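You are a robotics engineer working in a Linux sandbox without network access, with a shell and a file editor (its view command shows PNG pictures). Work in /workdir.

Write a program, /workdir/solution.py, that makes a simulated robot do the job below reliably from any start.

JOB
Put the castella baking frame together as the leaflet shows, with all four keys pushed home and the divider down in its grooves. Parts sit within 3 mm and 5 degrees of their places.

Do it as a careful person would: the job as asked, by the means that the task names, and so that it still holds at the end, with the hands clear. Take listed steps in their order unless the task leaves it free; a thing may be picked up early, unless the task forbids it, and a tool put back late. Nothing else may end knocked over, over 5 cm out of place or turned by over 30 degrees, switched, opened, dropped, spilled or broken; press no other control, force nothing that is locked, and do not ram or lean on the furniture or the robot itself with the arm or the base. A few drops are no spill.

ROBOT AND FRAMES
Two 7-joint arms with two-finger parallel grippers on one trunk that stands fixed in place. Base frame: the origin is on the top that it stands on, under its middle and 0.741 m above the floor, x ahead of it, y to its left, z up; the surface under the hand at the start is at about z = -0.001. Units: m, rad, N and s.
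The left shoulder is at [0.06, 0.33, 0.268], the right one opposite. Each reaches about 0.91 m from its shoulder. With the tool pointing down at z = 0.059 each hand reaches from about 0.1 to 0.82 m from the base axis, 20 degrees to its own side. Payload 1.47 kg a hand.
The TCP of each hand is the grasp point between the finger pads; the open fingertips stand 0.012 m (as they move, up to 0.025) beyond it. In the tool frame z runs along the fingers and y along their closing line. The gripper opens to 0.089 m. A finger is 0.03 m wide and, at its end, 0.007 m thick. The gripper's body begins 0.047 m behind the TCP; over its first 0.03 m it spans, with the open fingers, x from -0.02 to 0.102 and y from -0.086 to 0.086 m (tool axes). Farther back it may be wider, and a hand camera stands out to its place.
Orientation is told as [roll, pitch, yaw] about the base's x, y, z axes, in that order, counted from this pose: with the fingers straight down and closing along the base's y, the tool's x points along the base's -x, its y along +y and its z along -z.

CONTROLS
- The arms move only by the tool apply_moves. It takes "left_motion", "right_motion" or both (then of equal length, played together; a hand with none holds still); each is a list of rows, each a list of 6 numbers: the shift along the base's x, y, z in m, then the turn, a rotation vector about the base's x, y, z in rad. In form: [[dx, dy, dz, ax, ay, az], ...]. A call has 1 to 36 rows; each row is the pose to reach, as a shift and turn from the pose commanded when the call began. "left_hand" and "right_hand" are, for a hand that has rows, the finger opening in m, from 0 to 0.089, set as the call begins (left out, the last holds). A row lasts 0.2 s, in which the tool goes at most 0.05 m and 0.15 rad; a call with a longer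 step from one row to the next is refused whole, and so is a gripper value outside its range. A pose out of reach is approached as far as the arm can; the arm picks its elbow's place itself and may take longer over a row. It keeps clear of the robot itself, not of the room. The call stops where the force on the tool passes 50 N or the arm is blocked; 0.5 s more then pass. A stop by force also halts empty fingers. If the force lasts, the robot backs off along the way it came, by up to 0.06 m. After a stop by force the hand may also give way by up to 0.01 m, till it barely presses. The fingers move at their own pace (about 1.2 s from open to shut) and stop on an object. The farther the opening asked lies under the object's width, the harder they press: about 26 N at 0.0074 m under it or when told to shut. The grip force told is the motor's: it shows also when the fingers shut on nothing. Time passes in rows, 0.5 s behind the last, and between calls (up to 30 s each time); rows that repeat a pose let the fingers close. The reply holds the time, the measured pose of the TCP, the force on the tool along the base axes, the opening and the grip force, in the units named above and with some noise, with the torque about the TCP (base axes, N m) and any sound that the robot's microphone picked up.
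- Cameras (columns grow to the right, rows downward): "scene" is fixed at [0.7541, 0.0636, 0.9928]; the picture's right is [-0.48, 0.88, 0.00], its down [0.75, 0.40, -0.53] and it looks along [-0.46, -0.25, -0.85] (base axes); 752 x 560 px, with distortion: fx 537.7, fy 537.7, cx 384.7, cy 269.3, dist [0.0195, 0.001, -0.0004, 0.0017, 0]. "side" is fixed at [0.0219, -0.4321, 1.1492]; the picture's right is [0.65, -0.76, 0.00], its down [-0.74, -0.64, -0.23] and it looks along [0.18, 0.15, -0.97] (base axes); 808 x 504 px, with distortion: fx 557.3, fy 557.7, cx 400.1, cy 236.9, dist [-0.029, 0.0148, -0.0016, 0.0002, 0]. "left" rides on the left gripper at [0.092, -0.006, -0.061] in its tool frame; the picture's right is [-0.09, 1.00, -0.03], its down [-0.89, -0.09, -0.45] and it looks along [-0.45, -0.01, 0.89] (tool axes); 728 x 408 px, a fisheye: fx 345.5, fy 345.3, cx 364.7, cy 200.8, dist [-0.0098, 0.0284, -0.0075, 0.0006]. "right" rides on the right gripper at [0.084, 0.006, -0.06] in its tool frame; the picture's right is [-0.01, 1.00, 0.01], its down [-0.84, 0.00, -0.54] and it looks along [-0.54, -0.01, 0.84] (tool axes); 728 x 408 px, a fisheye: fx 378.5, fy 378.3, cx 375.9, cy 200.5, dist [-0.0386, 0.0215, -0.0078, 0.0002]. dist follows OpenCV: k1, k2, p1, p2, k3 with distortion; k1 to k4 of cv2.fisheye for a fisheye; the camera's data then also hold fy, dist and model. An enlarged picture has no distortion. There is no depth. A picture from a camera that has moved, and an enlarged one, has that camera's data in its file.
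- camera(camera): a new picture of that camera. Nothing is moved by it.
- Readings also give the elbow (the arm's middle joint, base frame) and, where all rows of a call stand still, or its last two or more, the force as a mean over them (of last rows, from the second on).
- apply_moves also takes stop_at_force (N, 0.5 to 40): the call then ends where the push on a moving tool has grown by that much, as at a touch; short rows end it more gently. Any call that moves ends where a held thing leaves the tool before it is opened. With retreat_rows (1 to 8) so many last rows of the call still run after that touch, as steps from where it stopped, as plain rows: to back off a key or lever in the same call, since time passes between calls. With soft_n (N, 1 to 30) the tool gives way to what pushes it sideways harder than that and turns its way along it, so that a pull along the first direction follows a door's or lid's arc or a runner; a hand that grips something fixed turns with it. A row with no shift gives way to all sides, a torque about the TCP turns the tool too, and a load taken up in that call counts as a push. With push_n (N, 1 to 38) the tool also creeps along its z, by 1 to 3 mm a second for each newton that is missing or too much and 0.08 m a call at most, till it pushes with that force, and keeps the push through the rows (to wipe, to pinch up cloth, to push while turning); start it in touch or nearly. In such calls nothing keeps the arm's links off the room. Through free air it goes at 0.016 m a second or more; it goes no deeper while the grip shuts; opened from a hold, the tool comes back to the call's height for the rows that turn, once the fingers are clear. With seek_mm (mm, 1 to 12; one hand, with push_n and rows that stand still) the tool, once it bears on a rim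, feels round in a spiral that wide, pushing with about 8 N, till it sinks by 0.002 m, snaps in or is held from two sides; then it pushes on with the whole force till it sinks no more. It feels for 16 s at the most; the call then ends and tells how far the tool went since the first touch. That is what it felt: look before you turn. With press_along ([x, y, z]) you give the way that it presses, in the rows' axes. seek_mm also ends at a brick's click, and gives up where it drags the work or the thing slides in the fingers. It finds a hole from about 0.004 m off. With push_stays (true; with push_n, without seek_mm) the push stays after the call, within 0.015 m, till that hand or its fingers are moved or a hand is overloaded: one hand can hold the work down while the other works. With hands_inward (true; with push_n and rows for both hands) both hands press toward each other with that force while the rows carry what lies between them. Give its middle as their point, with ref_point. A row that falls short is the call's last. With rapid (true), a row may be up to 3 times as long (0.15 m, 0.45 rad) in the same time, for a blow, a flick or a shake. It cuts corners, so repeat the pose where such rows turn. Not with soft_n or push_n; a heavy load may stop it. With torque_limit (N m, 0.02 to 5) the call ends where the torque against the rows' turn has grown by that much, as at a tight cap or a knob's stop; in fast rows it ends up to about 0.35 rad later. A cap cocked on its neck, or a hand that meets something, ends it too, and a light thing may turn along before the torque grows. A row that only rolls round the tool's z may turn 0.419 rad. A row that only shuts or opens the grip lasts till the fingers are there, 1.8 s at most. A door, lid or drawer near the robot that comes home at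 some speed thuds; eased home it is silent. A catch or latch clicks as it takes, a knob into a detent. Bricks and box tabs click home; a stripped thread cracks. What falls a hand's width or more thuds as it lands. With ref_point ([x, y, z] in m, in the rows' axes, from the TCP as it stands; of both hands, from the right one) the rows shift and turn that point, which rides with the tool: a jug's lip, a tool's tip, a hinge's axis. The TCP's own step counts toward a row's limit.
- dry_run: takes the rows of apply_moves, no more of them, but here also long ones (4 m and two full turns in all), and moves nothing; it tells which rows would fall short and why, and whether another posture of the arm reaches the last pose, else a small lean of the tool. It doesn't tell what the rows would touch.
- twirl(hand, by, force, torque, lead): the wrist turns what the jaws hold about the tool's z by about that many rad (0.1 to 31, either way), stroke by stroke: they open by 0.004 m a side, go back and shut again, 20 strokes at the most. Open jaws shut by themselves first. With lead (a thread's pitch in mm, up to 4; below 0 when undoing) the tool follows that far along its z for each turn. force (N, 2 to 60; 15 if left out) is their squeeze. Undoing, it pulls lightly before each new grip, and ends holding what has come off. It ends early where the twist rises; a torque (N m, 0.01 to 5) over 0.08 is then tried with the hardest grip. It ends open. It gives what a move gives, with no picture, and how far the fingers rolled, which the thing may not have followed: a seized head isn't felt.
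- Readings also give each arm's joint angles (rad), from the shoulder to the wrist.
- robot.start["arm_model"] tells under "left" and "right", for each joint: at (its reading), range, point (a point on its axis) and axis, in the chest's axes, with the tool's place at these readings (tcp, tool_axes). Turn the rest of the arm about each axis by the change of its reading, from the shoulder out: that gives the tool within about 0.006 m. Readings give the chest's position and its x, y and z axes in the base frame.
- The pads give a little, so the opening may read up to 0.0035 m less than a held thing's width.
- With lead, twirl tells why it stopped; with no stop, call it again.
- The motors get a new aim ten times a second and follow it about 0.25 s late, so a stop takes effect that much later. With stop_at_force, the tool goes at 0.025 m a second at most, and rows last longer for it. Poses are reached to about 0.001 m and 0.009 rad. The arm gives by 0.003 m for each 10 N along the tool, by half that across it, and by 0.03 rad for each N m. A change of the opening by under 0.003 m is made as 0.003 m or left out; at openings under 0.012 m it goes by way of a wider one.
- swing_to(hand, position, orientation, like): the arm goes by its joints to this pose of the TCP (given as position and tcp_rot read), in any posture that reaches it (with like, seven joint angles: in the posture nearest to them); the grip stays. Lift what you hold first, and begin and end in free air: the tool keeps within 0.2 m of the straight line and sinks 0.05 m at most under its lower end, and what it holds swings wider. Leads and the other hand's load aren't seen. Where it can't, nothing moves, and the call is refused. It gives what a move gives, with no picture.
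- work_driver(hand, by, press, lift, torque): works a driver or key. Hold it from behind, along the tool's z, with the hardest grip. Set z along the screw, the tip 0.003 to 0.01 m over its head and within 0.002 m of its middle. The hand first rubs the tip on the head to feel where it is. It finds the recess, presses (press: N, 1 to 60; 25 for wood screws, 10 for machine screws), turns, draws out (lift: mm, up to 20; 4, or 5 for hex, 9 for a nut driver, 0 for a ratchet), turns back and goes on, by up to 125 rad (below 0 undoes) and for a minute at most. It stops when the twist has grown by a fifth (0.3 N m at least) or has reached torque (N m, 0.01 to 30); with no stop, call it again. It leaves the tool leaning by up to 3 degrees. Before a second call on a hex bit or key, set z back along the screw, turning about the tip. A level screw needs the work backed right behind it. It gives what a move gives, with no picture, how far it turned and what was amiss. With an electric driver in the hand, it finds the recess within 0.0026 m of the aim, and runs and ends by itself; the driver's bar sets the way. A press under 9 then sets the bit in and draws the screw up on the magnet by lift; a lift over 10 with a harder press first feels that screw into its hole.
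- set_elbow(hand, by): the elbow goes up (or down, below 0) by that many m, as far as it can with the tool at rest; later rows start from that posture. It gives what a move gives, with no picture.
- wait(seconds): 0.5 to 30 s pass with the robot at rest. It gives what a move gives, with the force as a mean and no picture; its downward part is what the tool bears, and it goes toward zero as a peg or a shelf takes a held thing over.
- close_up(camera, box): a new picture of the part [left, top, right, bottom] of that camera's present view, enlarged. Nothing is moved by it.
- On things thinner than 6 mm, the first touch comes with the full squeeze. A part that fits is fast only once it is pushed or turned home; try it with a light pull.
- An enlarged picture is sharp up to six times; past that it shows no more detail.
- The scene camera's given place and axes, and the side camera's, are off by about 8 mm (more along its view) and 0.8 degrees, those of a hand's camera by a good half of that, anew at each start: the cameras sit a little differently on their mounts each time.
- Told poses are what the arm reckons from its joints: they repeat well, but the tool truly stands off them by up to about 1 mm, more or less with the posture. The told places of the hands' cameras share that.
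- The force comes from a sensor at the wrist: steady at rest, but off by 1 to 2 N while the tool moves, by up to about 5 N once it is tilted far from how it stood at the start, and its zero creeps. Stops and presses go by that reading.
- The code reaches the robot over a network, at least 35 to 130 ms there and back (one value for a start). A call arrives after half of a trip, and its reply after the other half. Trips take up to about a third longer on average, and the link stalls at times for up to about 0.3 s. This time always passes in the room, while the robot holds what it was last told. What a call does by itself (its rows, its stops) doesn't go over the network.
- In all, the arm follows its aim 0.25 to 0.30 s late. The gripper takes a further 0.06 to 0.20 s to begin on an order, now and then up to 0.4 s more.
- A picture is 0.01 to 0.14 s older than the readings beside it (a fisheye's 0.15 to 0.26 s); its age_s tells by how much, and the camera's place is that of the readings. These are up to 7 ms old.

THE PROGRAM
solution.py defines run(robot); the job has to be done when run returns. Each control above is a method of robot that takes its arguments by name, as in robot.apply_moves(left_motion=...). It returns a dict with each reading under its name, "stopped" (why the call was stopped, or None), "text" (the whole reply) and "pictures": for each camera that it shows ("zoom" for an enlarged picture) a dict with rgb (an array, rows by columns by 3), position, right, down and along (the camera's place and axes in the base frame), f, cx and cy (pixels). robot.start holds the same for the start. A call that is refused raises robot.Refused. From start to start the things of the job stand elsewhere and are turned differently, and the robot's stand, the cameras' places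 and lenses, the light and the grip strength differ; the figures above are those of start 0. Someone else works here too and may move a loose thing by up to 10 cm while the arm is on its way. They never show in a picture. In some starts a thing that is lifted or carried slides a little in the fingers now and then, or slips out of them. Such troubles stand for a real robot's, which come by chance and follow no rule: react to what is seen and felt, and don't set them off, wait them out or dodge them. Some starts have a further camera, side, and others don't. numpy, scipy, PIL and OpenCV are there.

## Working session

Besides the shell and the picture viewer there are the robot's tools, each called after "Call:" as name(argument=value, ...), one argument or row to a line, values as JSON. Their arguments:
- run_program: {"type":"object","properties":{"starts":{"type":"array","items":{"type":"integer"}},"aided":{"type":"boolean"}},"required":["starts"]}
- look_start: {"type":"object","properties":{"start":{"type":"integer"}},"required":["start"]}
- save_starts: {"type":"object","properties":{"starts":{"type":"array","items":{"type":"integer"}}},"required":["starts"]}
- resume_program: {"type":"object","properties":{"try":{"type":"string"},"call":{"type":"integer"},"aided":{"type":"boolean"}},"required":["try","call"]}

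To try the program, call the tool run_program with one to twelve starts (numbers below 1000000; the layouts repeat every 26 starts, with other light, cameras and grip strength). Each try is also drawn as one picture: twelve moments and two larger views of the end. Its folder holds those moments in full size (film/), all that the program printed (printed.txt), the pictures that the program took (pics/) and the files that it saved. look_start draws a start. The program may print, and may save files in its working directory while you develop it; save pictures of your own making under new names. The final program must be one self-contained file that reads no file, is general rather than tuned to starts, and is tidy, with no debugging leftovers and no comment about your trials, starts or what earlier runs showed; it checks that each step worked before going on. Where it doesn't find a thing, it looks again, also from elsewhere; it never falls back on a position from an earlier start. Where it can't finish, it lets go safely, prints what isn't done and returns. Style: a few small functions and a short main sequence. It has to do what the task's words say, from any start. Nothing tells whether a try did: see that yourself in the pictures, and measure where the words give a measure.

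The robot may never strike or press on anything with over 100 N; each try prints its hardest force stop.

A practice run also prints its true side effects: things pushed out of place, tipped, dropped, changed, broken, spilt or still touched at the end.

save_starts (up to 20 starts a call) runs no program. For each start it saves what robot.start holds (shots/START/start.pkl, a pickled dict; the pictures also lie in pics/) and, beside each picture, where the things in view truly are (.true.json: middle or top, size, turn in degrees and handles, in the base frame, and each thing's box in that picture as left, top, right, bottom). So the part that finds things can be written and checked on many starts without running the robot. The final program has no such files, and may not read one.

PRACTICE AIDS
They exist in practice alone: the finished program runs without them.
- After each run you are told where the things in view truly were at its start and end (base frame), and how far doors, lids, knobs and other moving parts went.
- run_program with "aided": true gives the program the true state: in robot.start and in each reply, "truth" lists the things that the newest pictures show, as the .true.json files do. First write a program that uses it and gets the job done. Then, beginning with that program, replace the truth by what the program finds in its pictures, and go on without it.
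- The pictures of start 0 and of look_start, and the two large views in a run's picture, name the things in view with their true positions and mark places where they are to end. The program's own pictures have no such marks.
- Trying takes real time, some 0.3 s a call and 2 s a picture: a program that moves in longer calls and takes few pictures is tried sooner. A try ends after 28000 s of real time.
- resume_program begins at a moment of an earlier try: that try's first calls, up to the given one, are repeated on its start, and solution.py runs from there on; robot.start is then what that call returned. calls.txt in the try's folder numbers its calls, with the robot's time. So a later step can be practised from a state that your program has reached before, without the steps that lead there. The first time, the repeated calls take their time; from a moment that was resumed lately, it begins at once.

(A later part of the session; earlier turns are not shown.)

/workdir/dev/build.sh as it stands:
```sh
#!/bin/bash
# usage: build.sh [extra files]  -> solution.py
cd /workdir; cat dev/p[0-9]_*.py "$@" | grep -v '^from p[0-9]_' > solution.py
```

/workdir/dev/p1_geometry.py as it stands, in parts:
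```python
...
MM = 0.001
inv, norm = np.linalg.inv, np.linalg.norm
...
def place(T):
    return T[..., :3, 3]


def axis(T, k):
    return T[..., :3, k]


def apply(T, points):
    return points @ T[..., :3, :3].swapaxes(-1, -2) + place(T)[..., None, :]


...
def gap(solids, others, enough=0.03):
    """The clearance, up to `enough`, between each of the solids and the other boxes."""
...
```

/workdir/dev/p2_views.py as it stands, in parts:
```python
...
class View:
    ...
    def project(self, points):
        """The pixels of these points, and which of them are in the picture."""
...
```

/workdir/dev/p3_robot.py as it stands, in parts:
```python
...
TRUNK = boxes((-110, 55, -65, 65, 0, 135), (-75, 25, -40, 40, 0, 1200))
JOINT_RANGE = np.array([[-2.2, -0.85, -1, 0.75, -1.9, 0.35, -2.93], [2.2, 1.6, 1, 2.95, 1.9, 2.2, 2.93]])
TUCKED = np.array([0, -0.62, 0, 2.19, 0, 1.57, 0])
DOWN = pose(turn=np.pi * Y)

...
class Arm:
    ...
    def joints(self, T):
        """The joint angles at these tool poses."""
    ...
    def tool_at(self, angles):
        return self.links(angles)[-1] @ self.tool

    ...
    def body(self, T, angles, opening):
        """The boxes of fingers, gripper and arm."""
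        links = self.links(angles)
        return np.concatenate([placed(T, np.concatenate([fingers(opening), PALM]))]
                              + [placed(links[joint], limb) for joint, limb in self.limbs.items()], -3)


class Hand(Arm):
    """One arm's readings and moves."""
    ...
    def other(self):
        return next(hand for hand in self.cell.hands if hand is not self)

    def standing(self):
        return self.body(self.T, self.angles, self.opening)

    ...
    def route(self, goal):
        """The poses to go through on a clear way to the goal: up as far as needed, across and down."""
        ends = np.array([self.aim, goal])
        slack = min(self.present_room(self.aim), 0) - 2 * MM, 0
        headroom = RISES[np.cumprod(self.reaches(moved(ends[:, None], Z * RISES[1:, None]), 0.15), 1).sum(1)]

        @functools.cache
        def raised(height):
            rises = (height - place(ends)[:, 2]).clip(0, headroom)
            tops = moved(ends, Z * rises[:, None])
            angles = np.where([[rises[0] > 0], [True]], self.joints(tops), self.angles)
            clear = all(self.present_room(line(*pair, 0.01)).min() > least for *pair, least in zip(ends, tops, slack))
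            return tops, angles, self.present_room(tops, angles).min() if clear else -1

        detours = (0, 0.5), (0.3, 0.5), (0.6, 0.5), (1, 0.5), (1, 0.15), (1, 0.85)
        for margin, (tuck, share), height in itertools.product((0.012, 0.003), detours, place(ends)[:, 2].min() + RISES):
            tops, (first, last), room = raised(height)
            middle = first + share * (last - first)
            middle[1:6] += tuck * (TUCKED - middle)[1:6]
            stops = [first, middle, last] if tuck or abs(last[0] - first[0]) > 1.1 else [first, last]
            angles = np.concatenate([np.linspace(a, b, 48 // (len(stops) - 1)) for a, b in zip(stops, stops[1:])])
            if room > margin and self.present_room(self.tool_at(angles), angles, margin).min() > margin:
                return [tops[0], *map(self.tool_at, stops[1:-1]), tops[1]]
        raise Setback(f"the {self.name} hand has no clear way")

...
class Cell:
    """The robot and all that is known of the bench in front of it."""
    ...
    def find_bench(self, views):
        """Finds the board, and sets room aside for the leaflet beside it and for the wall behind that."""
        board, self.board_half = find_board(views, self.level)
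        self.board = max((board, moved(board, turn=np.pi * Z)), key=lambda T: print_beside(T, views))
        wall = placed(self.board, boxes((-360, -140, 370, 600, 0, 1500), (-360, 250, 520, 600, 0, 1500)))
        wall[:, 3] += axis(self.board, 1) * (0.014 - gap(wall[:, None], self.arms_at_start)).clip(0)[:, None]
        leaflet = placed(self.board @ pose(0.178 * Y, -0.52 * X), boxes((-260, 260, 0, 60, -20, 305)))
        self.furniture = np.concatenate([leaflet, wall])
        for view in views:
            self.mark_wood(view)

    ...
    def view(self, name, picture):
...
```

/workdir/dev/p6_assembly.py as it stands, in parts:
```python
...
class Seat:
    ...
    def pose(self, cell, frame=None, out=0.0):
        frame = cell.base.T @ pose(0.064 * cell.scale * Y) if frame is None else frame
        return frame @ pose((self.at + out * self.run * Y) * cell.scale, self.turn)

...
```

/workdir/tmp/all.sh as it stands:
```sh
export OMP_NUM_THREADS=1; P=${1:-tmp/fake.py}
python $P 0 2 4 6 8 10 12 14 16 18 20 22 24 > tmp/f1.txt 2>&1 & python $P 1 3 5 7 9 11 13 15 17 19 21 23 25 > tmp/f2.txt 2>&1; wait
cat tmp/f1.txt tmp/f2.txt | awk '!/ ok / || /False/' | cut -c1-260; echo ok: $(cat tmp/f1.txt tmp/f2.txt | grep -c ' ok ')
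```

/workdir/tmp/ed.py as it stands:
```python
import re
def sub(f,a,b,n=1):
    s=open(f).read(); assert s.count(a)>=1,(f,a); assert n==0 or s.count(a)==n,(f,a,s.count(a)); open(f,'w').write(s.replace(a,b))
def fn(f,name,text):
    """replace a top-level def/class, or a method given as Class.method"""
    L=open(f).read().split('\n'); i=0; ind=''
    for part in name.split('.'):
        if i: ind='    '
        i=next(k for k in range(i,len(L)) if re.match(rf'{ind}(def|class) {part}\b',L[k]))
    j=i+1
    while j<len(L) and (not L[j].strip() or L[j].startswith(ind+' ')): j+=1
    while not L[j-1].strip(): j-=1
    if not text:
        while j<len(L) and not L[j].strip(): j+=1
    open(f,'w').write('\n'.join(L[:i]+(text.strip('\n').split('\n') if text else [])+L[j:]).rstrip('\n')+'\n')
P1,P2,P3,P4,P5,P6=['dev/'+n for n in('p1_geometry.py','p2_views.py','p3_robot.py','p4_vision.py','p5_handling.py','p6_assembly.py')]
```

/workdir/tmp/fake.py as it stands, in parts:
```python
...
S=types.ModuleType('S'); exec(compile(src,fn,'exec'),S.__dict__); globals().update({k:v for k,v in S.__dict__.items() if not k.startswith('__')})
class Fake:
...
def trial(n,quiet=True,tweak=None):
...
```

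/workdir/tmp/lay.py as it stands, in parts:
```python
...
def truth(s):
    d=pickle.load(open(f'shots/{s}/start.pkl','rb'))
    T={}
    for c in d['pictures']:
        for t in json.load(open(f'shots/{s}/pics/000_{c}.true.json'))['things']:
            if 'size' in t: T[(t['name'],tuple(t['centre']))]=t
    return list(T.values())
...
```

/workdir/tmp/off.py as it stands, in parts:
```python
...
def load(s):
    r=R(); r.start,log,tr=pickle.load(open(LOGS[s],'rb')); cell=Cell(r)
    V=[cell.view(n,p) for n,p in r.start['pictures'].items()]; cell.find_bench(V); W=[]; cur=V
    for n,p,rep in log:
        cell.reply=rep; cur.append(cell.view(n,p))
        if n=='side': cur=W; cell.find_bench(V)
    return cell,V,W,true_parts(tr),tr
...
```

```bash
cd /workdir && cat tmp/fake.py tmp/why.py; cat tmp/rp.py tmp/see.py
```

```text
"""kinematic stand-in: checks the planners only"""
import sys,pickle,time,subprocess,types,traceback; sys.path[:0]=['tmp']
import numpy as np
from lay import truth
src=subprocess.run("cat dev/p[0-9]_*.py dev/dbg.py | grep -v '^from p[0-9]_'",shell=True,capture_output=True,text=True).stdout
import os
fn=f'/tmp/sol_{os.getpid()}.py'; open(fn,'w').write(src)
S=types.ModuleType('S'); exec(compile(src,fn,'exec'),S.__dict__); globals().update({k:v for k,v in S.__dict__.items() if not k.startswith('__')})
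class Fake:
    class Refused(Exception): pass
    def __init__(s,n):
        s.start=pickle.load(open(f'shots/{n}/start.pkl','rb')); s.r={k:v for k,v in s.start.items() if k!='pictures'}; s.r['stopped']=None; s.n=0
    def put(s,h,T):
        s.r[h.name+'_position']=place(T).tolist(); s.r[h.name+'_tcp_rot']=Rotation.from_matrix((T@DOWN)[:3,:3]).as_euler('xyz').tolist(); s.r[h.name+'_joint angles']=h.joints(T).tolist()
    def swing_to(s,hand,position,orientation,like):
        DBG['calls']+=1
        h=[h for h in DBG['cell'].hands if h.name==hand][0]
        s.put(h,pose(np.array(position),Rotation.from_euler('xyz',orientation).as_rotvec())@DOWN); return dict(s.r)
    def wait(s,**k): return dict(s.r)
    def apply_moves(s,**k):
        DBG['calls']+=1; cell=DBG['cell']
        for h in cell.hands:
            if h.name+'_motion' in k:
                rows=np.array(k[h.name+'_motion']); d=np.diff(np.r_[np.zeros((1,6)),rows],axis=0)
                assert len(rows)<=36 and norm(d[:,:3],axis=1).max()<=.05 and norm(d[:,3:],axis=1).max()<=.15,'refused'
                T=moved(h.aim,rows[-1,:3],rows[-1,3:]); s.put(h,T)
                if not h.reaches(T,.25): print('   !! unreachable glide',h.name,h.joints(T))
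                if h.name+'_hand' in k:
                    w=k[h.name+'_hand']
                    for p in cell.parts:
                        if p.shape is not HOLDER and (abs(apply(inv(p.T)@T,np.array([[0,0,.02]]))[0]/cell.scale-p.shape.bulk[0,3])<p.shape.bulk[0,4]+.002).all():
                            w=max(w,2*cell.scale*p.shape.bulk[0,4,abs(p.T[:3,:3].T@axis(T,1)).argmax()]-.002)
                    s.r[h.name+'_grip_width']=w
        return dict(s.r)
def trial(n,quiet=True,tweak=None):
    DBG.update(calls=0,quiet=quiet); tr=truth(n) if n!=7 else pickle.load(open('runs/013_start7/log.pkl','rb'))[2]; count={}
    def survey(cell):
        if cell.calibrated: return
        for h in cell.hands[::-1]: h.park()
        cell.scale=[max(t['size'])/.266 for t in tr if 'long' in t['name']][0]; b=[t for t in tr if 'board' in t['name']][0]; cell.level=b['foot_top_z'][1]
        B=pose([*b['centre'][:2],cell.level],Z*np.radians(b['yaw'])); S.find_board=lambda *a:(B,np.array(b['size'][:2])/2)
        cell.find_bench([cell.view(k,p) for k,p in cell.robot.start['pictures'].items()]); S.find_board=find_board
        cell.parts=[Part(SHAPES[t['name']],pose(t['centre'],Z*np.radians(t['yaw']+(0 if 'long' in t['name'] else 90))),'frame key'!=t['name']) for t in tr if t['name'] in SHAPES]
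        for p in cell.parts:
            if p.resting: p.T=cell.settled(p.shape,p.T)
        assert len(cell.parts)==10,len(cell.parts)
        if tweak: tweak(cell)
        cell.calibrated=True
    def look(hand,parts,watched=None):
        count[watched]=count.get(watched,0)+1
        if watched is not None and not hand.load: parts[-1].T=moved(parts[-1].T,.003*Z)
    def carry_(*a): count['carry']=count.get('carry',0)+1; return carry(*a)
    S.survey,S.look,S.carry=survey,look,carry_
    t=time.time(); S.ROUNDS=2
    import io,contextlib; out=io.StringIO() if quiet else sys.stdout
    try:
        with contextlib.redirect_stdout(out): S._run(Fake(n))
        res=out.getvalue() if quiet else ''; res='ok' if res=='The frame is together.\n' else ('RECOVERED ' if 'together' in res else '')+' | '.join(dict.fromkeys(res.splitlines()[:-1]))
    except Setback as e: res='SETBACK '+str(e)+' | '+' > '.join(f.name for f in traceback.extract_tb(e.__traceback__)[2:])
    except Exception: res=traceback.format_exc()[-900:]
    print(n,res,'calls',DBG['calls'],count,'cpu %.0f'%(time.time()-t),flush=True)
if __name__=='__main__':
    for a in sys.argv[1:]:
        if a!='-v': trial(int(a),'-v' not in sys.argv)
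from fake import *
orig=Hand.travel
def travel(h,goal,insist=True):
    try: return orig(h,goal,insist)
    except Setback as e:
        c=h.cell; print(e,*[f.name for f in traceback.extract_stack()[3:]])
        for nm,T in (('from',h.aim),('to',goal)):
            print(h.name,nm,place(T),axis(T,2),h.joints(T),'room',h.present_room(T[None])/MM,'board',place(inv(c.board)@T))
        print('other',place(h.other.T),axis(h.other.T,2),'angles',h.angles)
        for height in (.12,.2,.37):
            ends=np.array([h.aim,goal]); tops=moved(ends,Z*(height-place(ends)[:,2:]).clip(0)); A=np.linspace(*h.joints(tops),12); B=h.body(h.tool_at(A),A,h.opening)
            if h.load: B=np.concatenate([B,placed(h.tool_at(A)@h.hold,h.load.shape.bulk,c.scale)],1)
            for nm,O in dict(leaf=c.furniture[:1],pillar=c.furniture[1:2],wall=c.furniture[2:],trunk=TRUNK,ground=c.ground,other=h.other.standing(),parts=c.bulk(p for p in c.parts if p is not h.load)).items():
                g=gap(B,O) if len(O) else np.ones(1)
                if g.min()<.004: print('  ',height,nm,(g/MM).round(), gap(B[g.argmin()][:,None],O).argmin())
        sys.exit()
Hand.travel=travel; S.note=lambda *a:0
trial(int(sys.argv[1]),False)
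"""replay of logged pictures with the present code"""
import sys,pickle,time,subprocess,types,os,glob; sys.path[:0]=['tmp']
src=subprocess.run("cat dev/p[0-9]_*.py dev/dbg.py | grep -v '^from p[0-9]_'",shell=True,capture_output=True,text=True).stdout
fn=f'/tmp/sol_{os.getpid()}.py'; open(fn,'w').write(src)
S=types.ModuleType('S'); exec(compile(src,fn,'exec'),S.__dict__); globals().update({k:v for k,v in S.__dict__.items() if not k.startswith('__')})
class R: pass
class Log:
    def __init__(s,run):
        s.r=R(); s.r.start,s.log=pickle.load(open(glob.glob(f'runs/{run}/log.pkl')[0],'rb')); s.cell=Cell(s.r)
    def at(s,k):
        """state as it was when picture k (from 1) was taken"""
        DBG['calls'],pics,DBG['truth'],st=s.log[k-1]; restore(s.cell,pickle.loads(pickle.dumps(st))); (n,p),=pics.items()
        s.r.camera=s.r.close_up=lambda **k:dict(pictures=pics)
        s.hand=next((h for h in s.cell.hands if h.name==n),None)
        return s.cell.view(n,p)
def show(cell,v,k=2,parts=None,crop=True,pad=15,dots=True):
    im=cv2.resize(v.lens['rgb'][...,::-1].copy(),None,fx=k,fy=k,interpolation=cv2.INTER_CUBIC); S=cell.solid(cell.parts); Q=[]
    for p in parts or cell.parts:
        P=apply(p.T,p.shape.points*cell.scale); q=(v.project(P[v.sees(P,S)])[0]+.5)*k-.5; Q+=list(q)
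        for x in q if dots else (): cv2.circle(im,tuple((x*16).round().astype(int)),16,(255,255,0),-1,cv2.LINE_AA,4)
    if crop and len(Q):
        a=(np.min(Q,0)-pad*k).clip(0).astype(int); b=(np.max(Q,0)+pad*k).astype(int); im=im[a[1]:b[1],a[0]:b[0]]
    return im
def sheet(ims,n=3,W=500,H=400,out='tmp/a.jpg'):
    c=np.zeros((H*((len(ims)+n-1)//n),W*n,3),np.uint8)
    for i,im in enumerate(ims):
        f=min(W/im.shape[1],H/im.shape[0]); im=cv2.resize(im,(int(im.shape[1]*f),int(im.shape[0]*f)),interpolation=cv2.INTER_AREA if f<1 else cv2.INTER_CUBIC)
        c[i//n*H:i//n*H+im.shape[0],i%n*W:i%n*W+im.shape[1]]=im
    cv2.imwrite(out,c)
"""usage: see.py run call[,call..] [shape|all] [zoom]  - logged pictures with the belief held when they were taken"""
from rp import *
ims=[]; L=Log(sys.argv[1]); calls=eval(sys.argv[2]+','); what=(sys.argv+['all'])[3]
for k,e in enumerate(L.log):
    if e[0] in calls:
        v=L.at(k+1); c=L.cell
        ims.append(show(c,v,2,[p for p in c.parts if what in p.shape.name] or None,crop=what!='all',pad=25))
sheet(ims,min(2,len(ims)),800,450)
```

```bash
cd /workdir && cat > tmp/e.py <<'EOF'
from ed import *
sub(P3,'''TUCKED = np.array([0, -0.62, 0, 2.19, 0, 1.57, 0])
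''','''TUCKED, STRETCHED = np.array([[0, -0.62, 0, 2.19, 0, 1.57, 0], [0, 0.1, 0, 1.47, 0, 1.57, 0]])
''')
sub(P3,"(1, 0.5), (1, 0.15), (1, 0.85)\n","(1, 0.5), (1, 0.15), (1, 0.85), (-0.5, 0.5), (-1, 0.5)\n")
sub(P3,"middle[1:6] += tuck * (TUCKED - middle)[1:6]","middle[1:6] += abs(tuck) * ((TUCKED if tuck > 0 else STRETCHED) - middle)[1:6]")
EOF
PYTHONPATH=tmp python tmp/e.py; cd /workdir; python tmp/fake.py 6 24; PYTHONPATH=tmp python tmp/why.py 6
```

```text
6 Setback: the left hand has no clear way. calls 2 {} cpu 1
24 Setback: neither hand can take the long side to its place. calls 82 {'carry': 5, None: 14} cpu 33Traceback (most recent call last):
  File "/workdir/tmp/why.py", line 1, in <module>
    from fake import *
  File "/workdir/tmp/fake.py", line 4, in <module>
    from lay import truth
  File "/workdir/tmp/lay.py", line 1, in <module>
    import pickle,cv2,numpy as np,json
ModuleNotFoundError: No module named 'cv2'
```

```bash
cd /workdir; python tmp/why.py 6; grep -n "STRETCHED" dev/p3_robot.py; echo $PYTHONPATH
```

```text
the left hand has no clear way survey park travel
left from [0.39 0.42 0.38] [-0. -0. -1.] [-0.28 -0.43 -0.    2.02  0.    1.55  2.86] room [-1.19] board [0.   0.26 0.37]
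left to [0.36 0.02 0.4 ] [ 0. -0. -1.] [ 0.8  -0.12 -0.    1.69 -0.    1.57  2.2 ] room [13.07] board [-0.14 -0.12  0.39]
other [ 0.22 -0.58  0.37] [ 0. -0. -1.] angles [-0.9  -0.49  0.45  2.02  0.21  1.58  2.65]
   0.12 leaf [10.  5.  2. -0.  4.  8. 12. 15. 18. 21. 23. 25.] 14
   0.12 pillar [ -1.  -4.  -7. -11. -17. -23. -30. -29. -22. -12.  -0.  13.] 13
   0.2 leaf [10.  5.  2. -0.  4.  8. 12. 15. 18. 21. 23. 25.] 14
   0.2 pillar [ -1.  -4.  -7. -11. -17. -23. -30. -29. -22. -12.  -0.  13.] 13
   0.37 leaf [10.  5.  2. -0.  4.  8. 12. 15. 18. 21. 23. 25.] 14
   0.37 pillar [ -1.  -4.  -7. -11. -17. -23. -30. -29. -22. -12.  -0.  13.] 13
13:TUCKED, STRETCHED = np.array([[0, -0.62, 0, 2.19, 0, 1.57, 0], [0, 0.1, 0, 1.47, 0, 1.57, 0]])
165:            middle[1:6] += abs(tuck) * ((TUCKED if tuck > 0 else STRETCHED) - middle)[1:6]
```

```bash
cd /workdir; cat tmp/lay.py | head -30; ls shots/6 shots/6/pics
```

```text
import pickle,cv2,numpy as np,json
def truth(s):
    d=pickle.load(open(f'shots/{s}/start.pkl','rb'))
    T={}
    for c in d['pictures']:
        for t in json.load(open(f'shots/{s}/pics/000_{c}.true.json'))['things']:
            if 'size' in t: T[(t['name'],tuple(t['centre']))]=t
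    return list(T.values())
if __name__=='__main__':
  ims=[]
  for s in range(28):
    c=np.full((330,400,3),255,np.uint8)
    if s<26:
        P=lambda x,y:(int(200-y*260),int(310-x*260))
        for t in sorted(truth(s),key=lambda t:-t['size'][0]*t['size'][1]):
            a=np.radians(t['yaw']);R=np.array([[np.cos(a),-np.sin(a)],[np.sin(a),np.cos(a)]])
            q=[np.array(t['centre'][:2])+R@(np.array(t['size'][:2])*k/2) for k in np.array([[1,1],[1,-1],[-1,-1],[-1,1]])]
            col={'green prep board':(180,230,180),'leaflet':(200,200,200),'long frame side':(0,0,200),'short frame end':(200,0,0),'loaf divider':(0,150,200),'frame key':(0,0,0),'key holder':(150,200,240)}.get(t['name'],(255,0,255))
            cv2.fillPoly(c,[np.array([P(*p) for p in q])],col)
            if col==(255,0,255): print(s,t)
        for y in(.33,-.33):
            cv2.circle(c,P(.06,y),15,(0,0,0),1); cv2.circle(c,P(.06,y),int(.72*260),(150,150,150),1)
        cv2.circle(c,P(0,0),3,(0,0,0),1)
        cv2.putText(c,str(s),(10,30),0,1,(0,0,0),2)
        cv2.rectangle(c,(0,0),(399,329),(0,0,0),1)
        T=truth(s)
        g=lambda n:[t for t in T if t['name']==n]
        print(s,len(T),g('long frame side')[0]['size'],g('short frame end')[0]['size'],g('loaf divider')[0]['size'],g('frame key')[0]['size'],g('green prep board')[0]['size'],g('green prep board')[0]['foot_top_z'],[t['tilt'] for t in T if t['tilt']])
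    ims.append(c)
  cv2.imwrite('tmp/lay.png',np.vstack([np.hstack(ims[i:i+4]) for i in range(0,16,4)]))
shots/6:
pics
start.pkl

shots/6/pics:
000_left.json
000_left.png
000_left.true.json
000_right.json
000_right.png
000_right.true.json
000_scene.json
000_scene.png
000_scene.true.json
000_side.json
000_side.png
000_side.true.json
```

```bash
cd /workdir; python - <<'EOF'
import cv2,numpy as np
a=cv2.imread('shots/6/pics/000_scene.png');b=cv2.imread('shots/6/pics/000_side.png');c=cv2.imread('shots/6/pics/000_left.png')
H=560
ims=[cv2.resize(i,(int(i.shape[1]*H/i.shape[0]),H)) for i in (a,b)]
cv2.imwrite('tmp/a.jpg',np.hstack(ims))
EOF
```

```text
(no output)
```

View /workdir/tmp/a.jpg

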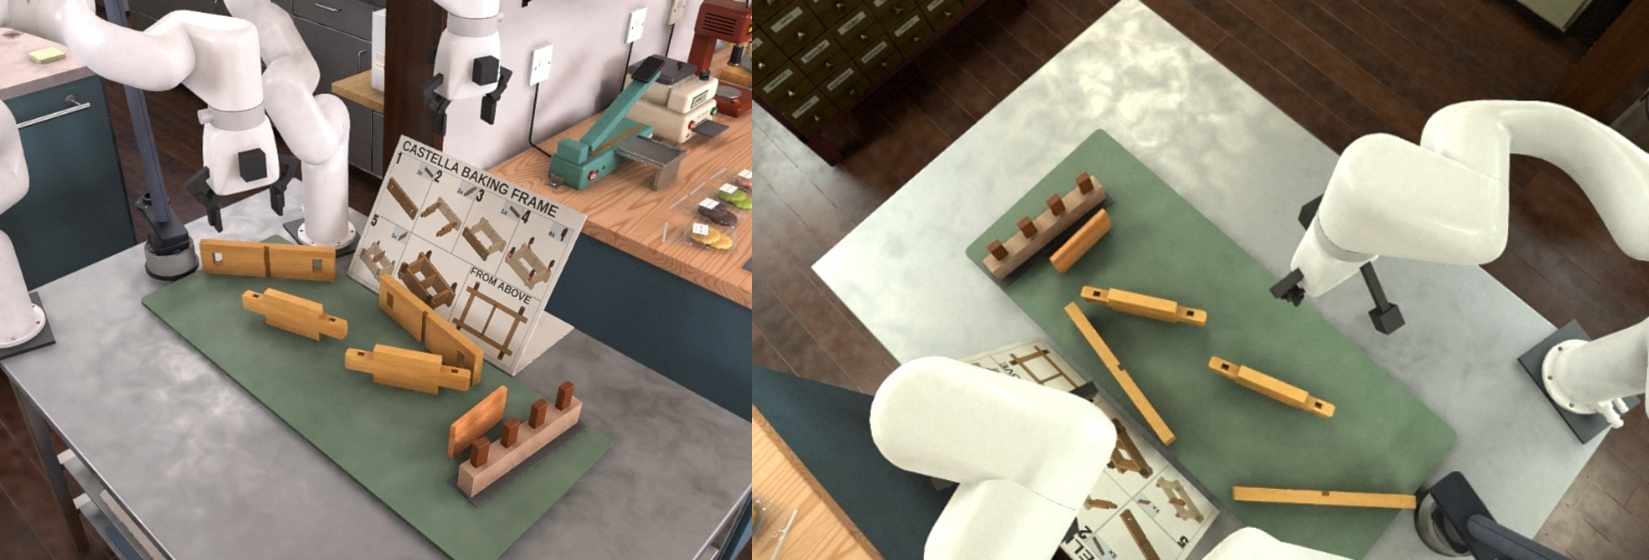

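```bash
cd /workdir && cat > tmp/e.py <<'EOF'
from ed import *
sub(P3,'''        wall[:, 3] += axis(self.board, 1) * (0.014 - gap(wall[:, None], self.arms_at_start)).clip(0)[:, None]
''','''        while (touched := gap(wall[:, None], self.arms_at_start) < 0.014).any():
            wall[touched, 3] += 0.005 * axis(self.board, 1)
''')
EOF
python tmp/e.py; python tmp/why.py 6
```

```text
the left hand has no clear way survey park travel
left from [0.39 0.42 0.38] [-0. -0. -1.] [-0.28 -0.43 -0.    2.02  0.    1.55  2.86] room [-1.19] board [0.   0.26 0.37]
left to [0.36 0.02 0.4 ] [ 0. -0. -1.] [ 0.8  -0.12 -0.    1.69 -0.    1.57  2.2 ] room [13.07] board [-0.14 -0.12  0.39]
other [ 0.22 -0.58  0.37] [ 0. -0. -1.] angles [-0.9  -0.49  0.45  2.02  0.21  1.58  2.65]
   0.12 leaf [10.  5.  2. -0.  4.  8. 12. 15. 18. 21. 23. 25.] 14
   0.12 pillar [ -1.  -4.  -7. -11. -17. -23. -30. -29. -22. -12.  -0.  13.] 13
   0.2 leaf [10.  5.  2. -0.  4.  8. 12. 15. 18. 21. 23. 25.] 14
   0.2 pillar [ -1.  -4.  -7. -11. -17. -23. -30. -29. -22. -12.  -0.  13.] 13
   0.37 leaf [10.  5.  2. -0.  4.  8. 12. 15. 18. 21. 23. 25.] 14
   0.37 pillar [ -1.  -4.  -7. -11. -17. -23. -30. -29. -22. -12.  -0.  13.] 13
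```

```bash
cd /workdir && python - <<'EOF'
import pickle,numpy as np
np.set_printoptions(precision=2,suppress=True)
for s in range(26):
    d=pickle.load(open(f'shots/{s}/start.pkl','rb'))
    print(s,np.array(d['left_joint angles']),np.array(d['right_joint angles']))
EOF
```

```text
0 [ 0.91 -0.09  0.04  1.69  0.    1.54 -2.2 ] [-1.5  -0.26 -0.04  2.15 -0.01  1.25  1.6 ]
1 [ 0.63 -0.21  0.04  1.97  0.01  1.38 -2.47] [ 1.07 -0.56 -0.41  2.14 -0.21  1.52 -2.42]
2 [ 1.28 -0.38 -0.74  2.1  -0.26  1.33 -2.51] [ 1.15 -0.38 -0.65  2.12 -0.24  1.34 -2.55]
3 [-1.03 -0.39  0.46  2.24  0.18  1.27  2.48] [ 0.79  0.09  0.08  1.64 -0.01  1.41 -2.27]
4 [ 0.93 -0.18 -0.43  2.08 -0.08  1.23 -2.61] [ 1.13 -0.61 -0.45  2.11 -0.25  1.59 -2.39]
5 [ 0.76 -0.38 -0.15  2.17 -0.06  1.35 -2.51] [ 1.04 -0.42 -0.37  2.   -0.15  1.53 -2.44]
6 [-0.9  -0.49  0.45  2.02  0.21  1.58  2.65] [ 0.74  0.05  0.11  1.74 -0.01  1.35 -2.29]
7 [ 0.65  0.21  0.08  1.43 -0.02  1.5  -2.41] [-1.07 -0.5   0.49  2.07  0.23  1.52  2.5 ]
8 [ 0.63 -0.15  0.07  2.02  0.01  1.27 -2.44] [-1.02 -0.51  0.71  2.15  0.33  1.41  2.7 ]
9 [ 1.64 -0.62 -0.88  1.89 -0.47  1.67 -2.33] [ 1.02 -0.41 -0.35  1.97 -0.14  1.56 -2.44]
10 [ 0.63 -0.23  0.02  1.91  0.01  1.46 -2.48] [ 1.4  -0.79 -0.92  2.1  -0.6   1.59 -2.5 ]
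11 [ 0.59 -0.11  0.14  1.95  0.02  1.3  -2.42] [-1.17 -0.28  0.76  2.07  0.2   1.28  2.65]
12 [ 1.01 -0.49 -0.38  2.21 -0.18  1.39 -2.44] [ 1.06 -0.49 -0.41  2.17 -0.19  1.42 -2.42]
13 [ 1.11 -0.51 -0.43  2.11 -0.21  1.51 -2.4 ] [ 1.06 -0.45 -0.39  2.08 -0.17  1.49 -2.43]
14 [ 0.85 -0.06  0.11  1.67  0.01  1.53 -2.17] [-1.02 -0.54  0.48  2.23  0.24  1.41  2.5 ]
15 [ 0.82 -0.46 -0.44  2.28 -0.2   1.28 -2.67] [ 0.94 -0.35 -0.28  2.14 -0.1   1.34 -2.45]
16 [ 0.76 -0.23 -0.09  1.95 -0.02  1.42 -2.46] [ 1.23 -0.71 -0.89  2.18 -0.54  1.47 -2.61]
17 [ 0.95 -0.38 -0.5   2.17 -0.19  1.31 -2.62] [ 1.07 -0.47 -0.41  2.11 -0.17  1.47 -2.42]
18 [ 0.76 -0.4  -0.17  2.2  -0.07  1.33 -2.52] [ 1.54 -0.66 -0.97  2.03 -0.53  1.53 -2.43]
19 [ 0.9  -0.54 -0.3   2.15 -0.15  1.51 -2.49] [ 1.06 -0.52 -0.4   2.05 -0.19  1.57 -2.43]
20 [ 1.67 -0.46 -1.02  2.04 -0.39  1.36 -2.36] [ 1.62 -0.62 -1.07  2.09 -0.54  1.41 -2.4 ]
21 [ 0.85 -0.28 -0.18  2.03 -0.05  1.4  -2.47] [ 1.06 -0.59 -0.41  2.14 -0.23  1.56 -2.42]
22 [ 0.85 -0.29 -0.19  1.96 -0.05  1.46 -2.46] [ 1.04 -0.7  -0.41  2.21 -0.26  1.59 -2.42]
23 [ 0.84 -0.27 -0.17  2.1  -0.05  1.3  -2.46] [ 1.04 -0.75 -0.4   2.18 -0.27  1.67 -2.43]
24 [ 0.66 -0.16  0.04  1.92  0.01  1.39 -2.44] [ 1.07 -0.7  -0.43  2.23 -0.27  1.57 -2.4 ]
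25 [ 0.81 -0.57 -0.43  2.13 -0.23  1.54 -2.69] [ 0.85 -0.28 -0.19  2.13 -0.05  1.29 -2.46]
```

```bash
cd /workdir && cat > tmp/why6.py <<'EOF'
from fake import *
orig=Hand.travel
def travel(h,goal,insist=True):
    try: return orig(h,goal,insist)
    except Setback as e:
        c=h.cell; first,last=h.angles,h.joints(goal)
        print(place(inv(c.board)@pose(c.furniture[1,3])))
        for tuck,share in ((0,.5),(1,.5),(-.5,.5),(-1,.5),(-.5,.15),(-1,.15),(-.7,.3),(-.3,.3)):
            middle = first + share * (last - first)
            middle[1:6] += abs(tuck) * ((TUCKED if tuck > 0 else STRETCHED) - middle)[1:6]
            A=np.r_[np.linspace(first,middle,8),np.linspace(middle,last,8)]
            B=h.body(h.tool_at(A),A,h.opening)
            for nm,O in dict(leaf=c.furniture[:1],pillar=c.furniture[1:2],wall=c.furniture[2:],trunk=TRUNK,other=h.other.standing()).items():
                g=gap(B,O)
                if g.min()<.004: print(tuck,share,nm,(g/MM).round(), gap(B[g.argmin()][:,None],O).argmin())
        sys.exit()
Hand.travel=travel; S.note=lambda *a:0
trial(int(sys.argv[1]),False)
EOF
python tmp/why6.py 6
```

```text
[-0.25  0.48  0.75]
0 0.5 leaf [17. 15. 12.  7.  3. -1.  1.  5.  5.  9. 12. 16. 18. 21. 23. 25.] 14
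0 0.5 pillar [ 16.  30.  30.  30.  23.  14.   5.  -4.  -4. -13. -21. -20. -16.  -9.   1.  13.] 13
1 0.5 leaf [17. 14. 11.  8.  3. -1. -0.  3.  3.  7. 11. 14. 18. 21. 23. 25.] 14
1 0.5 pillar [ 16.  22.  27.  30.  23.  13.   3.  -8.  -8. -14. -22. -30. -40. -33. -12.  13.] 13
-0.5 0.5 pillar [16. 22. 28. 22. 12.  3. -3. -6. -6. -7. -6. -5. -2.  2.  7. 13.] 13
-1 0.5 pillar [16. 15. 15. 13.  4. -1. -1.  5.  5.  8. 10. 11. 12. 12. 13. 13.] 13
-0.5 0.15 pillar [ 16.   9.   1.  -6. -13. -19. -24. -28. -28.   5.  -1.  -9. -11.  -7.   1.  13.] 13
-1 0.15 pillar [ 16.  -3. -21. -38. -53. -64. -73. -79. -79. -33.  -1.  -1.   1.   4.   7.  13.] 13
-1 0.15 wall [ 30.  30.  30.  30.  30.  27.   5. -14. -14.  30.  30.  30.  30.  30.  30.  30.] 13
-0.7 0.3 pillar [16. 11.  5.  1. -2. -4. -4. -3. -3. -3. -5. -5. -3.  0.  6. 13.] 13
-0.3 0.3 leaf [17. 16. 16. 16. 15. 15. 14. 13. 13.  7.  2.  7. 13. 18. 22. 25.] 14
-0.3 0.3 pillar [ 16.  18.  21.  23.  25.  20.  14.   8.   8.   0.  -8. -14. -13.  -8.   1.  13.] 13
```

```bash
cd /workdir && sed -i 's/(-0.5, 0.5), (-1, 0.5)$/(-0.5, 0.5), (-1, 0.4), (-1, 0.6)/' dev/p3_robot.py && python tmp/fake.py 6; python - <<'EOF'
import sys; sys.path[:0]=['tmp']
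from lay import *
for s in (0,6,24,11):
    for t in truth(s):
        if t['name']=='leaflet': print(s,t)
EOF
```

```text
6 Setback: the left hand has no clear way. calls 2 {} cpu 1
6 {'name': 'leaflet', 'centre': [0.385, 0.448, 0.125], 'size': [0.42, 0.193, 0.265], 'yaw': 15.0, 'tilt': 0, 'foot_top_z': [-0.007, 0.258], 'box': [184, 303, 421, 522]}
24 {'name': 'leaflet', 'centre': [0.415, -0.376, 0.131], 'size': [0.42, 0.193, 0.265], 'yaw': 165.0, 'tilt': 0, 'foot_top_z': [-0.001, 0.264], 'box': [192, 157, 309, 370]}
11 {'name': 'leaflet', 'centre': [0.48, -0.421, 0.127], 'size': [0.42, 0.193, 0.265], 'yaw': 170.0, 'tilt': 0, 'foot_top_z': [-0.006, 0.26], 'box': [488, 139, 597, 358]}
```

```bash
cd /workdir && python - <<'EOF'
import sys,os; sys.path[:0]=['tmp']
from lay import *
for s in sorted(map(int,os.listdir('shots'))):
    T=truth(s); L=[t for t in T if t['name']=='leaflet']; B=[t for t in T if 'board' in t['name']][0]
    if not L: continue
    a=np.radians(B['yaw']); R=np.array([[np.cos(a),np.sin(a)],[-np.sin(a),np.cos(a)]]); d=R@(np.array(L[0]['centre'])-B['centre'])[:2]
    if d[1]<0: R=-R; d=-d
    print(s,(d*1000).round(),(L[0]['yaw']-B['yaw'])%180,[(R@(np.array([.06,y])-B['centre'][:2])*1000).round() for y in(.33,-.33)])
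EOF
```

```text
1 [  0. 280.] 0.0 [array([ 490., -369.]), array([467., 290.])]
2 [ -2. 280.] 0.0 [array([ 376., -387.]), array([513., 259.])]
3 [ -2. 280.] 0.0 [array([-187., -246.]), array([ 470., -315.])]
4 [  1. 280.] 0.0 [array([ 401., -387.]), array([527., 261.])]
5 [-17. 284.] 179.0 [array([ 345., -383.]), array([504., 258.])]
6 [ -0. 281.] 0.0 [array([-345.,  251.]), array([-516., -387.])]
7 [ 40. 284.] 178.0 [array([ 529., -398.]), array([381., 245.])]
8 [  2. 280.] 0.0 [array([ 542., -350.]), array([461., 305.])]
9 [ -4. 280.] 0.0 [array([ 375., -357.]), array([534., 283.])]
10 [ 15. 281.] 0.0 [array([ 463., -384.]), array([440., 276.])]
11 [  2. 280.] 0.0 [array([ 547., -387.]), array([432., 263.])]
12 [ -1. 280.] 0.0 [array([ 410., -373.]), array([502., 281.])]
13 [ -0. 279.] 0.0 [array([ 382., -372.]), array([542., 269.])]
14 [ -0. 279.] 0.0 [array([-421., -330.]), array([ 234., -249.])]
15 [  3. 280.] 0.0 [array([ 436., -359.]), array([551., 291.])]
16 [-28. 281.] 0.0 [array([ 463., -392.]), array([451., 268.])]
17 [ -1. 279.] 0.0 [array([ 371., -381.]), array([508., 264.])]
18 [  2. 279.] 0.0 [array([-325., -307.]), array([ 335., -330.])]
19 [ -2. 279.] 0.0 [array([-226., -341.]), array([ 428., -249.])]
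20 [ -2. 280.] 0.0 [array([-345., -262.]), array([ 314., -285.])]
21 [  0. 280.] 0.0 [array([ 404., -384.]), array([485., 271.])]
22 [ -2. 280.] 0.0 [array([-333., -298.]), array([ 327., -286.])]
23 [ -2. 280.] 0.0 [array([-433., -245.]), array([ 217., -359.])]
24 [ 18. 282.] 0.0 [array([ 543., -308.]), array([372., 330.])]
25 [  1. 280.] 0.0 [array([-239., -315.]), array([ 421., -315.])]
26 [ 36. 281.] 178.0 [array([-504., -333.]), array([ 152., -264.])]
27 [  0. 280.] 0.0 [array([ 490., -369.]), array([467., 290.])]
28 [ -1. 279.] 0.0 [array([ 376., -387.]), array([513., 259.])]
53 [  0. 280.] 0.0 [array([ 490., -369.]), array([467., 290.])]
79 [  0. 279.] 0.0 [array([ 490., -370.]), array([467., 289.])]
1001 [ -0. 279.] 0.0 [array([ 382., -372.]), array([542., 269.])]
20020 [ 36. 281.] 178.0 [array([-504., -333.]), array([ 152., -264.])]
300007 [ -2. 279.] 0.0 [array([-226., -341.]), array([ 428., -249.])]
```

```bash
cd /workdir && sed -i 's/boxes((-260, 260, 0, 60, -20, 305))/boxes((-252, 252, 0, 35, -20, 297))/' dev/p3_robot.py && python tmp/fake.py 24; sed -i 's/(-.7,.3),(-.3,.3)/(-1,.4),(-1,.6),(-1,.7)/' tmp/why6.py; python tmp/why6.py 6
```

```text
24 ok calls 207 {'carry': 4, None: 29, True: 10} cpu 10
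[-0.25  0.48  0.75]
0 0.5 pillar [ 16.  30.  30.  30.  23.  14.   5.  -4.  -4. -13. -21. -20. -16.  -9.   1.  13.] 13
1 0.5 leaf [24. 22. 19. 16. 11.  7.  3.  7.  7. 11. 15. 19. 23. 26. 29. 30.] 14
1 0.5 pillar [ 16.  22.  27.  30.  23.  13.   3.  -8.  -8. -14. -22. -30. -40. -33. -12.  13.] 13
-0.5 0.5 pillar [16. 22. 28. 22. 12.  3. -3. -6. -6. -7. -6. -5. -2.  2.  7. 13.] 13
-1 0.5 pillar [16. 15. 15. 13.  4. -1. -1.  5.  5.  8. 10. 11. 12. 12. 13. 13.] 13
-0.5 0.15 pillar [ 16.   9.   1.  -6. -13. -19. -24. -28. -28.   5.  -1.  -9. -11.  -7.   1.  13.] 13
-1 0.15 pillar [ 16.  -3. -21. -38. -53. -64. -73. -79. -79. -33.  -1.  -1.   1.   4.   7.  13.] 13
-1 0.15 wall [ 30.  30.  30.  30.  30.  27.   5. -14. -14.  30.  30.  30.  30.  30.  30.  30.] 13
-1 0.4 pillar [16. 10.  5.  1. -1.  0. -2.  0.  0.  3.  5.  7.  8. 10. 11. 13.] 13
-1 0.6 pillar [16. 20. 24. 12.  2. -3.  1. 14. 14. 15. 16. 16. 16. 15. 14. 13.] 13
-1 0.7 pillar [16. 25. 23.  9. -1. -3.  6. 19. 19. 17. 16. 17. 18. 19. 16. 13.] 13
```

```bash
cd /workdir && cat > tmp/pil.py <<'EOF'
from fake import *
ims=[]
for n,cam in ((6,'scene'),(6,'side'),(14,'scene'),(0,'scene'),(23,'scene'),(20,'scene')):
    f=Fake(n); c=Cell(f)
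    if cam not in f.start['pictures']: continue
    b=[t for t in truth(n) if 'board' in t['name']][0]; c.level=b['foot_top_z'][1]
    B=pose([*b['centre'][:2],c.level],Z*np.radians(b['yaw'])); S.find_board=lambda *a:(B,np.array(b['size'][:2])/2)
    c.find_bench([c.view(k,p) for k,p in f.start['pictures'].items()])
    v=c.view(cam,f.start['pictures'][cam]); im=v.lens['rgb'][...,::-1].copy(); im=(255*(im/255)**.6).astype(np.uint8)
    for x,y,col in((-360,370,(0,0,255)),(-140,370,(0,255,0))):
        P=apply(c.board,np.array([[x,y,z] for z in range(-700,900,25)])*MM); q,ok=v.project(P)
        for p in q[ok]: cv2.circle(im,tuple(p.astype(int)),2,col,-1)
    ims.append(cv2.resize(im,(560,400)))
while len(ims)<6: ims.append(ims[0]*0)
cv2.imwrite('tmp/a.jpg',np.vstack([np.hstack(ims[:3]),np.hstack(ims[3:])]))
EOF
python tmp/pil.py
```

```text
(no output)
```

View /workdir/tmp/a.jpg

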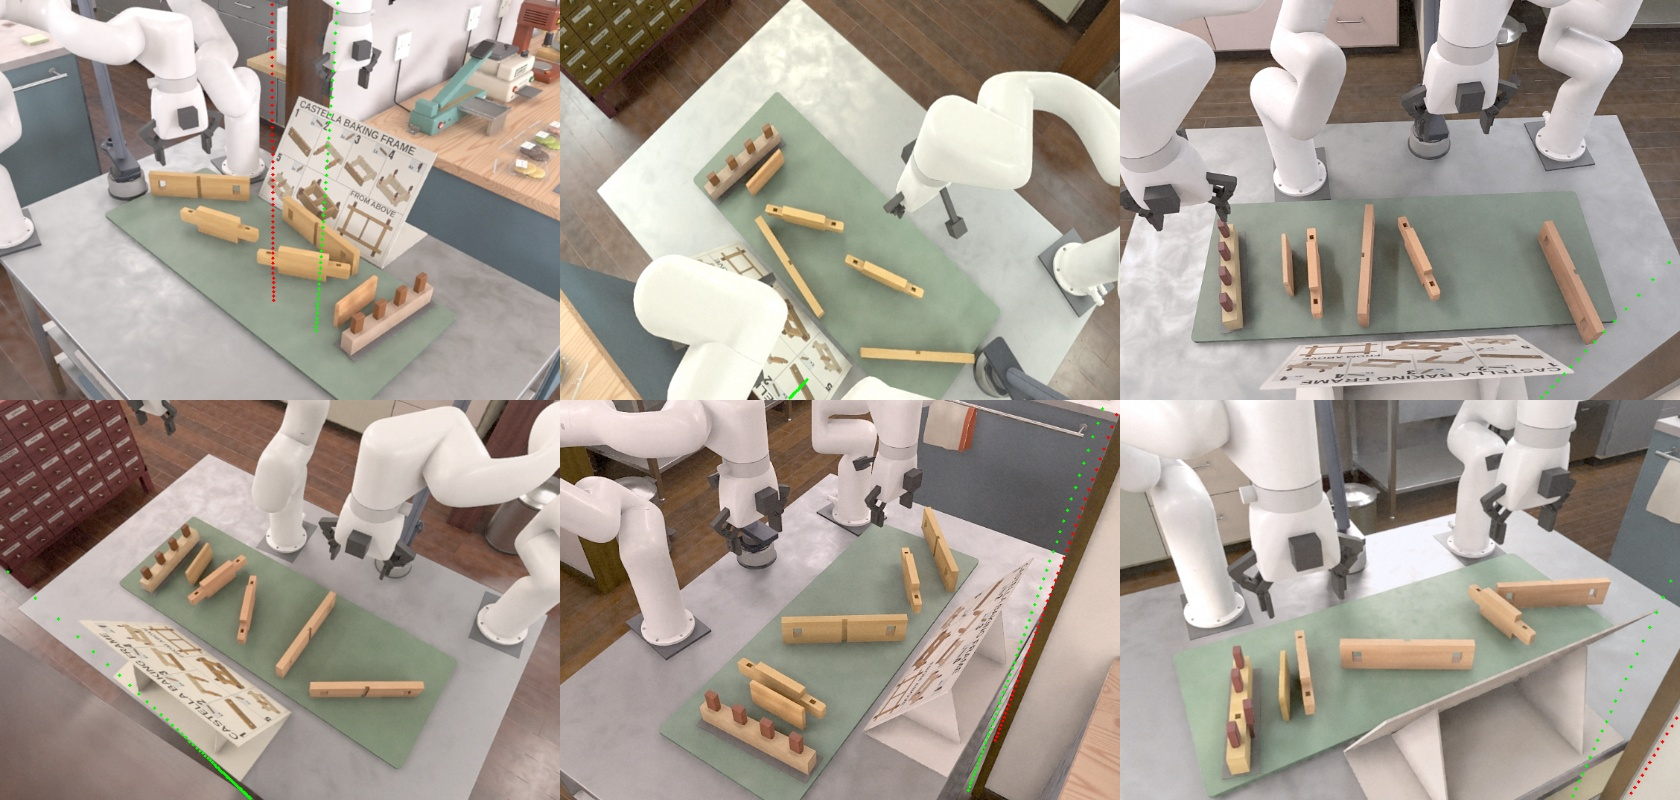

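```bash
cd /workdir && sed -i 's/boxes((-360, -140, 370, 600, 0, 1500), (-360, 250, 520, 600, 0, 1500))/boxes((-350, -140, 378, 600, 0, 1500), (-350, 250, 520, 600, 0, 1500))/; s/(-0.5, 0.5), (-1, 0.4), (-1, 0.6)$/(-0.5, 0.5), (-1, 0.5)/' dev/p3_robot.py && bash tmp/all.sh && dev/build.sh dev/dbg.py
```

```text
6 Traceback (most recent call last):
  File "/workdir/tmp/fake.py", line 57, in trial
    with contextlib.redirect_stdout(out): S._run(Fake(n))
                                          ~~~~~~^^^^^^^^^
  File "/tmp/sol_4121.py", line 1665, in run
    survey(cell)
    ~~~~~~^^^^^^
  File "/workdir/tmp/fake.py", line 46, in survey
    assert len(cell.parts)==10,len(cell.parts)
           ^^^^^^^^^^^^^^^^^^^
AssertionError: 9
 calls 4 {} cpu 1
ok: 25
```

Call:
run_program(
  starts=[1,3],
  aided=true,
)

```text
start 1: the program ran to its end; ended at 581 s after 347 calls; force stops 0; side effects: none; picture: runs/016_start1/film.png
truly, at the start (base frame, m): long frame side middle [0.539, -0.056, 0.045], turned -160.0 degrees; short frame end middle [0.327, -0.065, 0.045], turned -8.0 degrees; long frame side middle [0.904, -0.153, 0.045], turned -9.0 degrees; loaf divider middle [0.282, -0.075, 0.045], turned 162.0 degrees; frame key middle [0.2, -0.142, 0.059], turned 2.0 degrees; frame key middle [0.203, -0.085, 0.059], turned 15.0 degrees; short frame end middle [0.734, -0.07, 0.045], turned -17.0 degrees; frame key middle [0.188, -0.03, 0.059], turned 15.0 degrees; frame key middle [0.172, 0.025, 0.059], turned 15.0 degrees; leaflet middle [0.527, -0.336, 0.133], turned 178.0 degrees; key holder middle [0.196, -0.061, 0.035], turned 15.0 degrees; green prep board middle [0.537, -0.056, 0.006], turned 178.0 degrees
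truly, at the end (base frame, m): long frame side middle [0.379, 0.004, 0.045], turned -93.0 degrees; short frame end middle [0.445, 0.096, 0.045], turned 87.0 degrees; long frame side middle [0.501, -0.001, 0.045], turned 87.0 degrees; loaf divider middle [0.441, 0.001, 0.045], turned 87.0 degrees; frame key middle [0.516, -0.097, 0.061], turned -93.0 degrees; frame key middle [0.364, 0.1, 0.061], turned 87.0 degrees; short frame end middle [0.436, -0.093, 0.045], turned 87.0 degrees; frame key middle [0.355, -0.089, 0.061], turned 88.0 degrees; frame key middle [0.525, 0.092, 0.061], turned -92.0 degrees; leaflet middle [0.527, -0.336, 0.133], turned 178.0 degrees; open biscuit bag middle [0.21, -0.703, 0.121], turned -78.0 degrees; bag sealer power button middle [0.487, -0.735, 0.14], slid to -0.0 (shut 0.0, open 0.004); open biscuit bag middle [0.291, -0.808, 0.121], turned -77.0 degrees
truly, parts that move: bag sealer power button slides from 0 (shut) to 4 (open) mm: -0 at the start, -0 to -0 on the way, -0 at the end
Setback: a key is not where it was.
The frame is together.
calls 347 pictures 90 real 893 cpu 64

start 3: the program ran to its end; ended at 1130 s after 644 calls; force stops 0; side effects: none; picture: runs/016_start3/film.png
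truly, at the start (base frame, m): long frame side middle [0.354, 0.206, 0.04], turned -2.0 degrees; short frame end middle [0.473, 0.001, 0.04], turned 10.0 degrees; long frame side middle [0.288, 0.578, 0.04], turned -133.0 degrees; loaf divider middle [0.362, -0.101, 0.04], turned -62.0 degrees; frame key middle [0.489, -0.167, 0.054], turned 93.0 degrees; frame key middle [0.43, -0.17, 0.054], turned 93.0 degrees; short frame end middle [0.31, 0.389, 0.04], turned 108.0 degrees; frame key middle [0.371, -0.173, 0.054], turned 93.0 degrees; frame key middle [0.313, -0.176, 0.054], turned 93.0 degrees; green prep board middle [0.324, 0.17, 0.0], turned -84.0 degrees; leaflet middle [0.602, 0.201, 0.127], turned -84.0 degrees; key holder middle [0.404, -0.171, 0.029], turned 93.0 degrees
truly, at the end (base frame, m): long frame side middle [0.423, 0.079, 0.04], turned 95.0 degrees; short frame end middle [0.369, -0.023, 0.04], turned 95.0 degrees; long frame side middle [0.298, 0.067, 0.04], turned -84.0 degrees; loaf divider middle [0.361, 0.073, 0.04], turned 95.0 degrees; frame key middle [0.173, -0.001, 0.005], turned 96.0 degrees; frame key middle [0.456, 0.28, 0.013], turned 42.0 degrees; short frame end middle [0.351, 0.17, 0.04], turned 95.0 degrees; frame key middle [0.269, 0.162, 0.056], turned 95.0 degrees; frame key middle [0.451, -0.015, 0.056], turned -85.0 degrees
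Setback: a short end slipped out of the left hand.
Setback: something is under the long side.
Setback: a key is not where it was.
Setback: the left hand has no clear way.
Setback: the left hand has no clear way.
Not in place: key, key.
calls 644 pictures 166 real 1668 cpu 124
```

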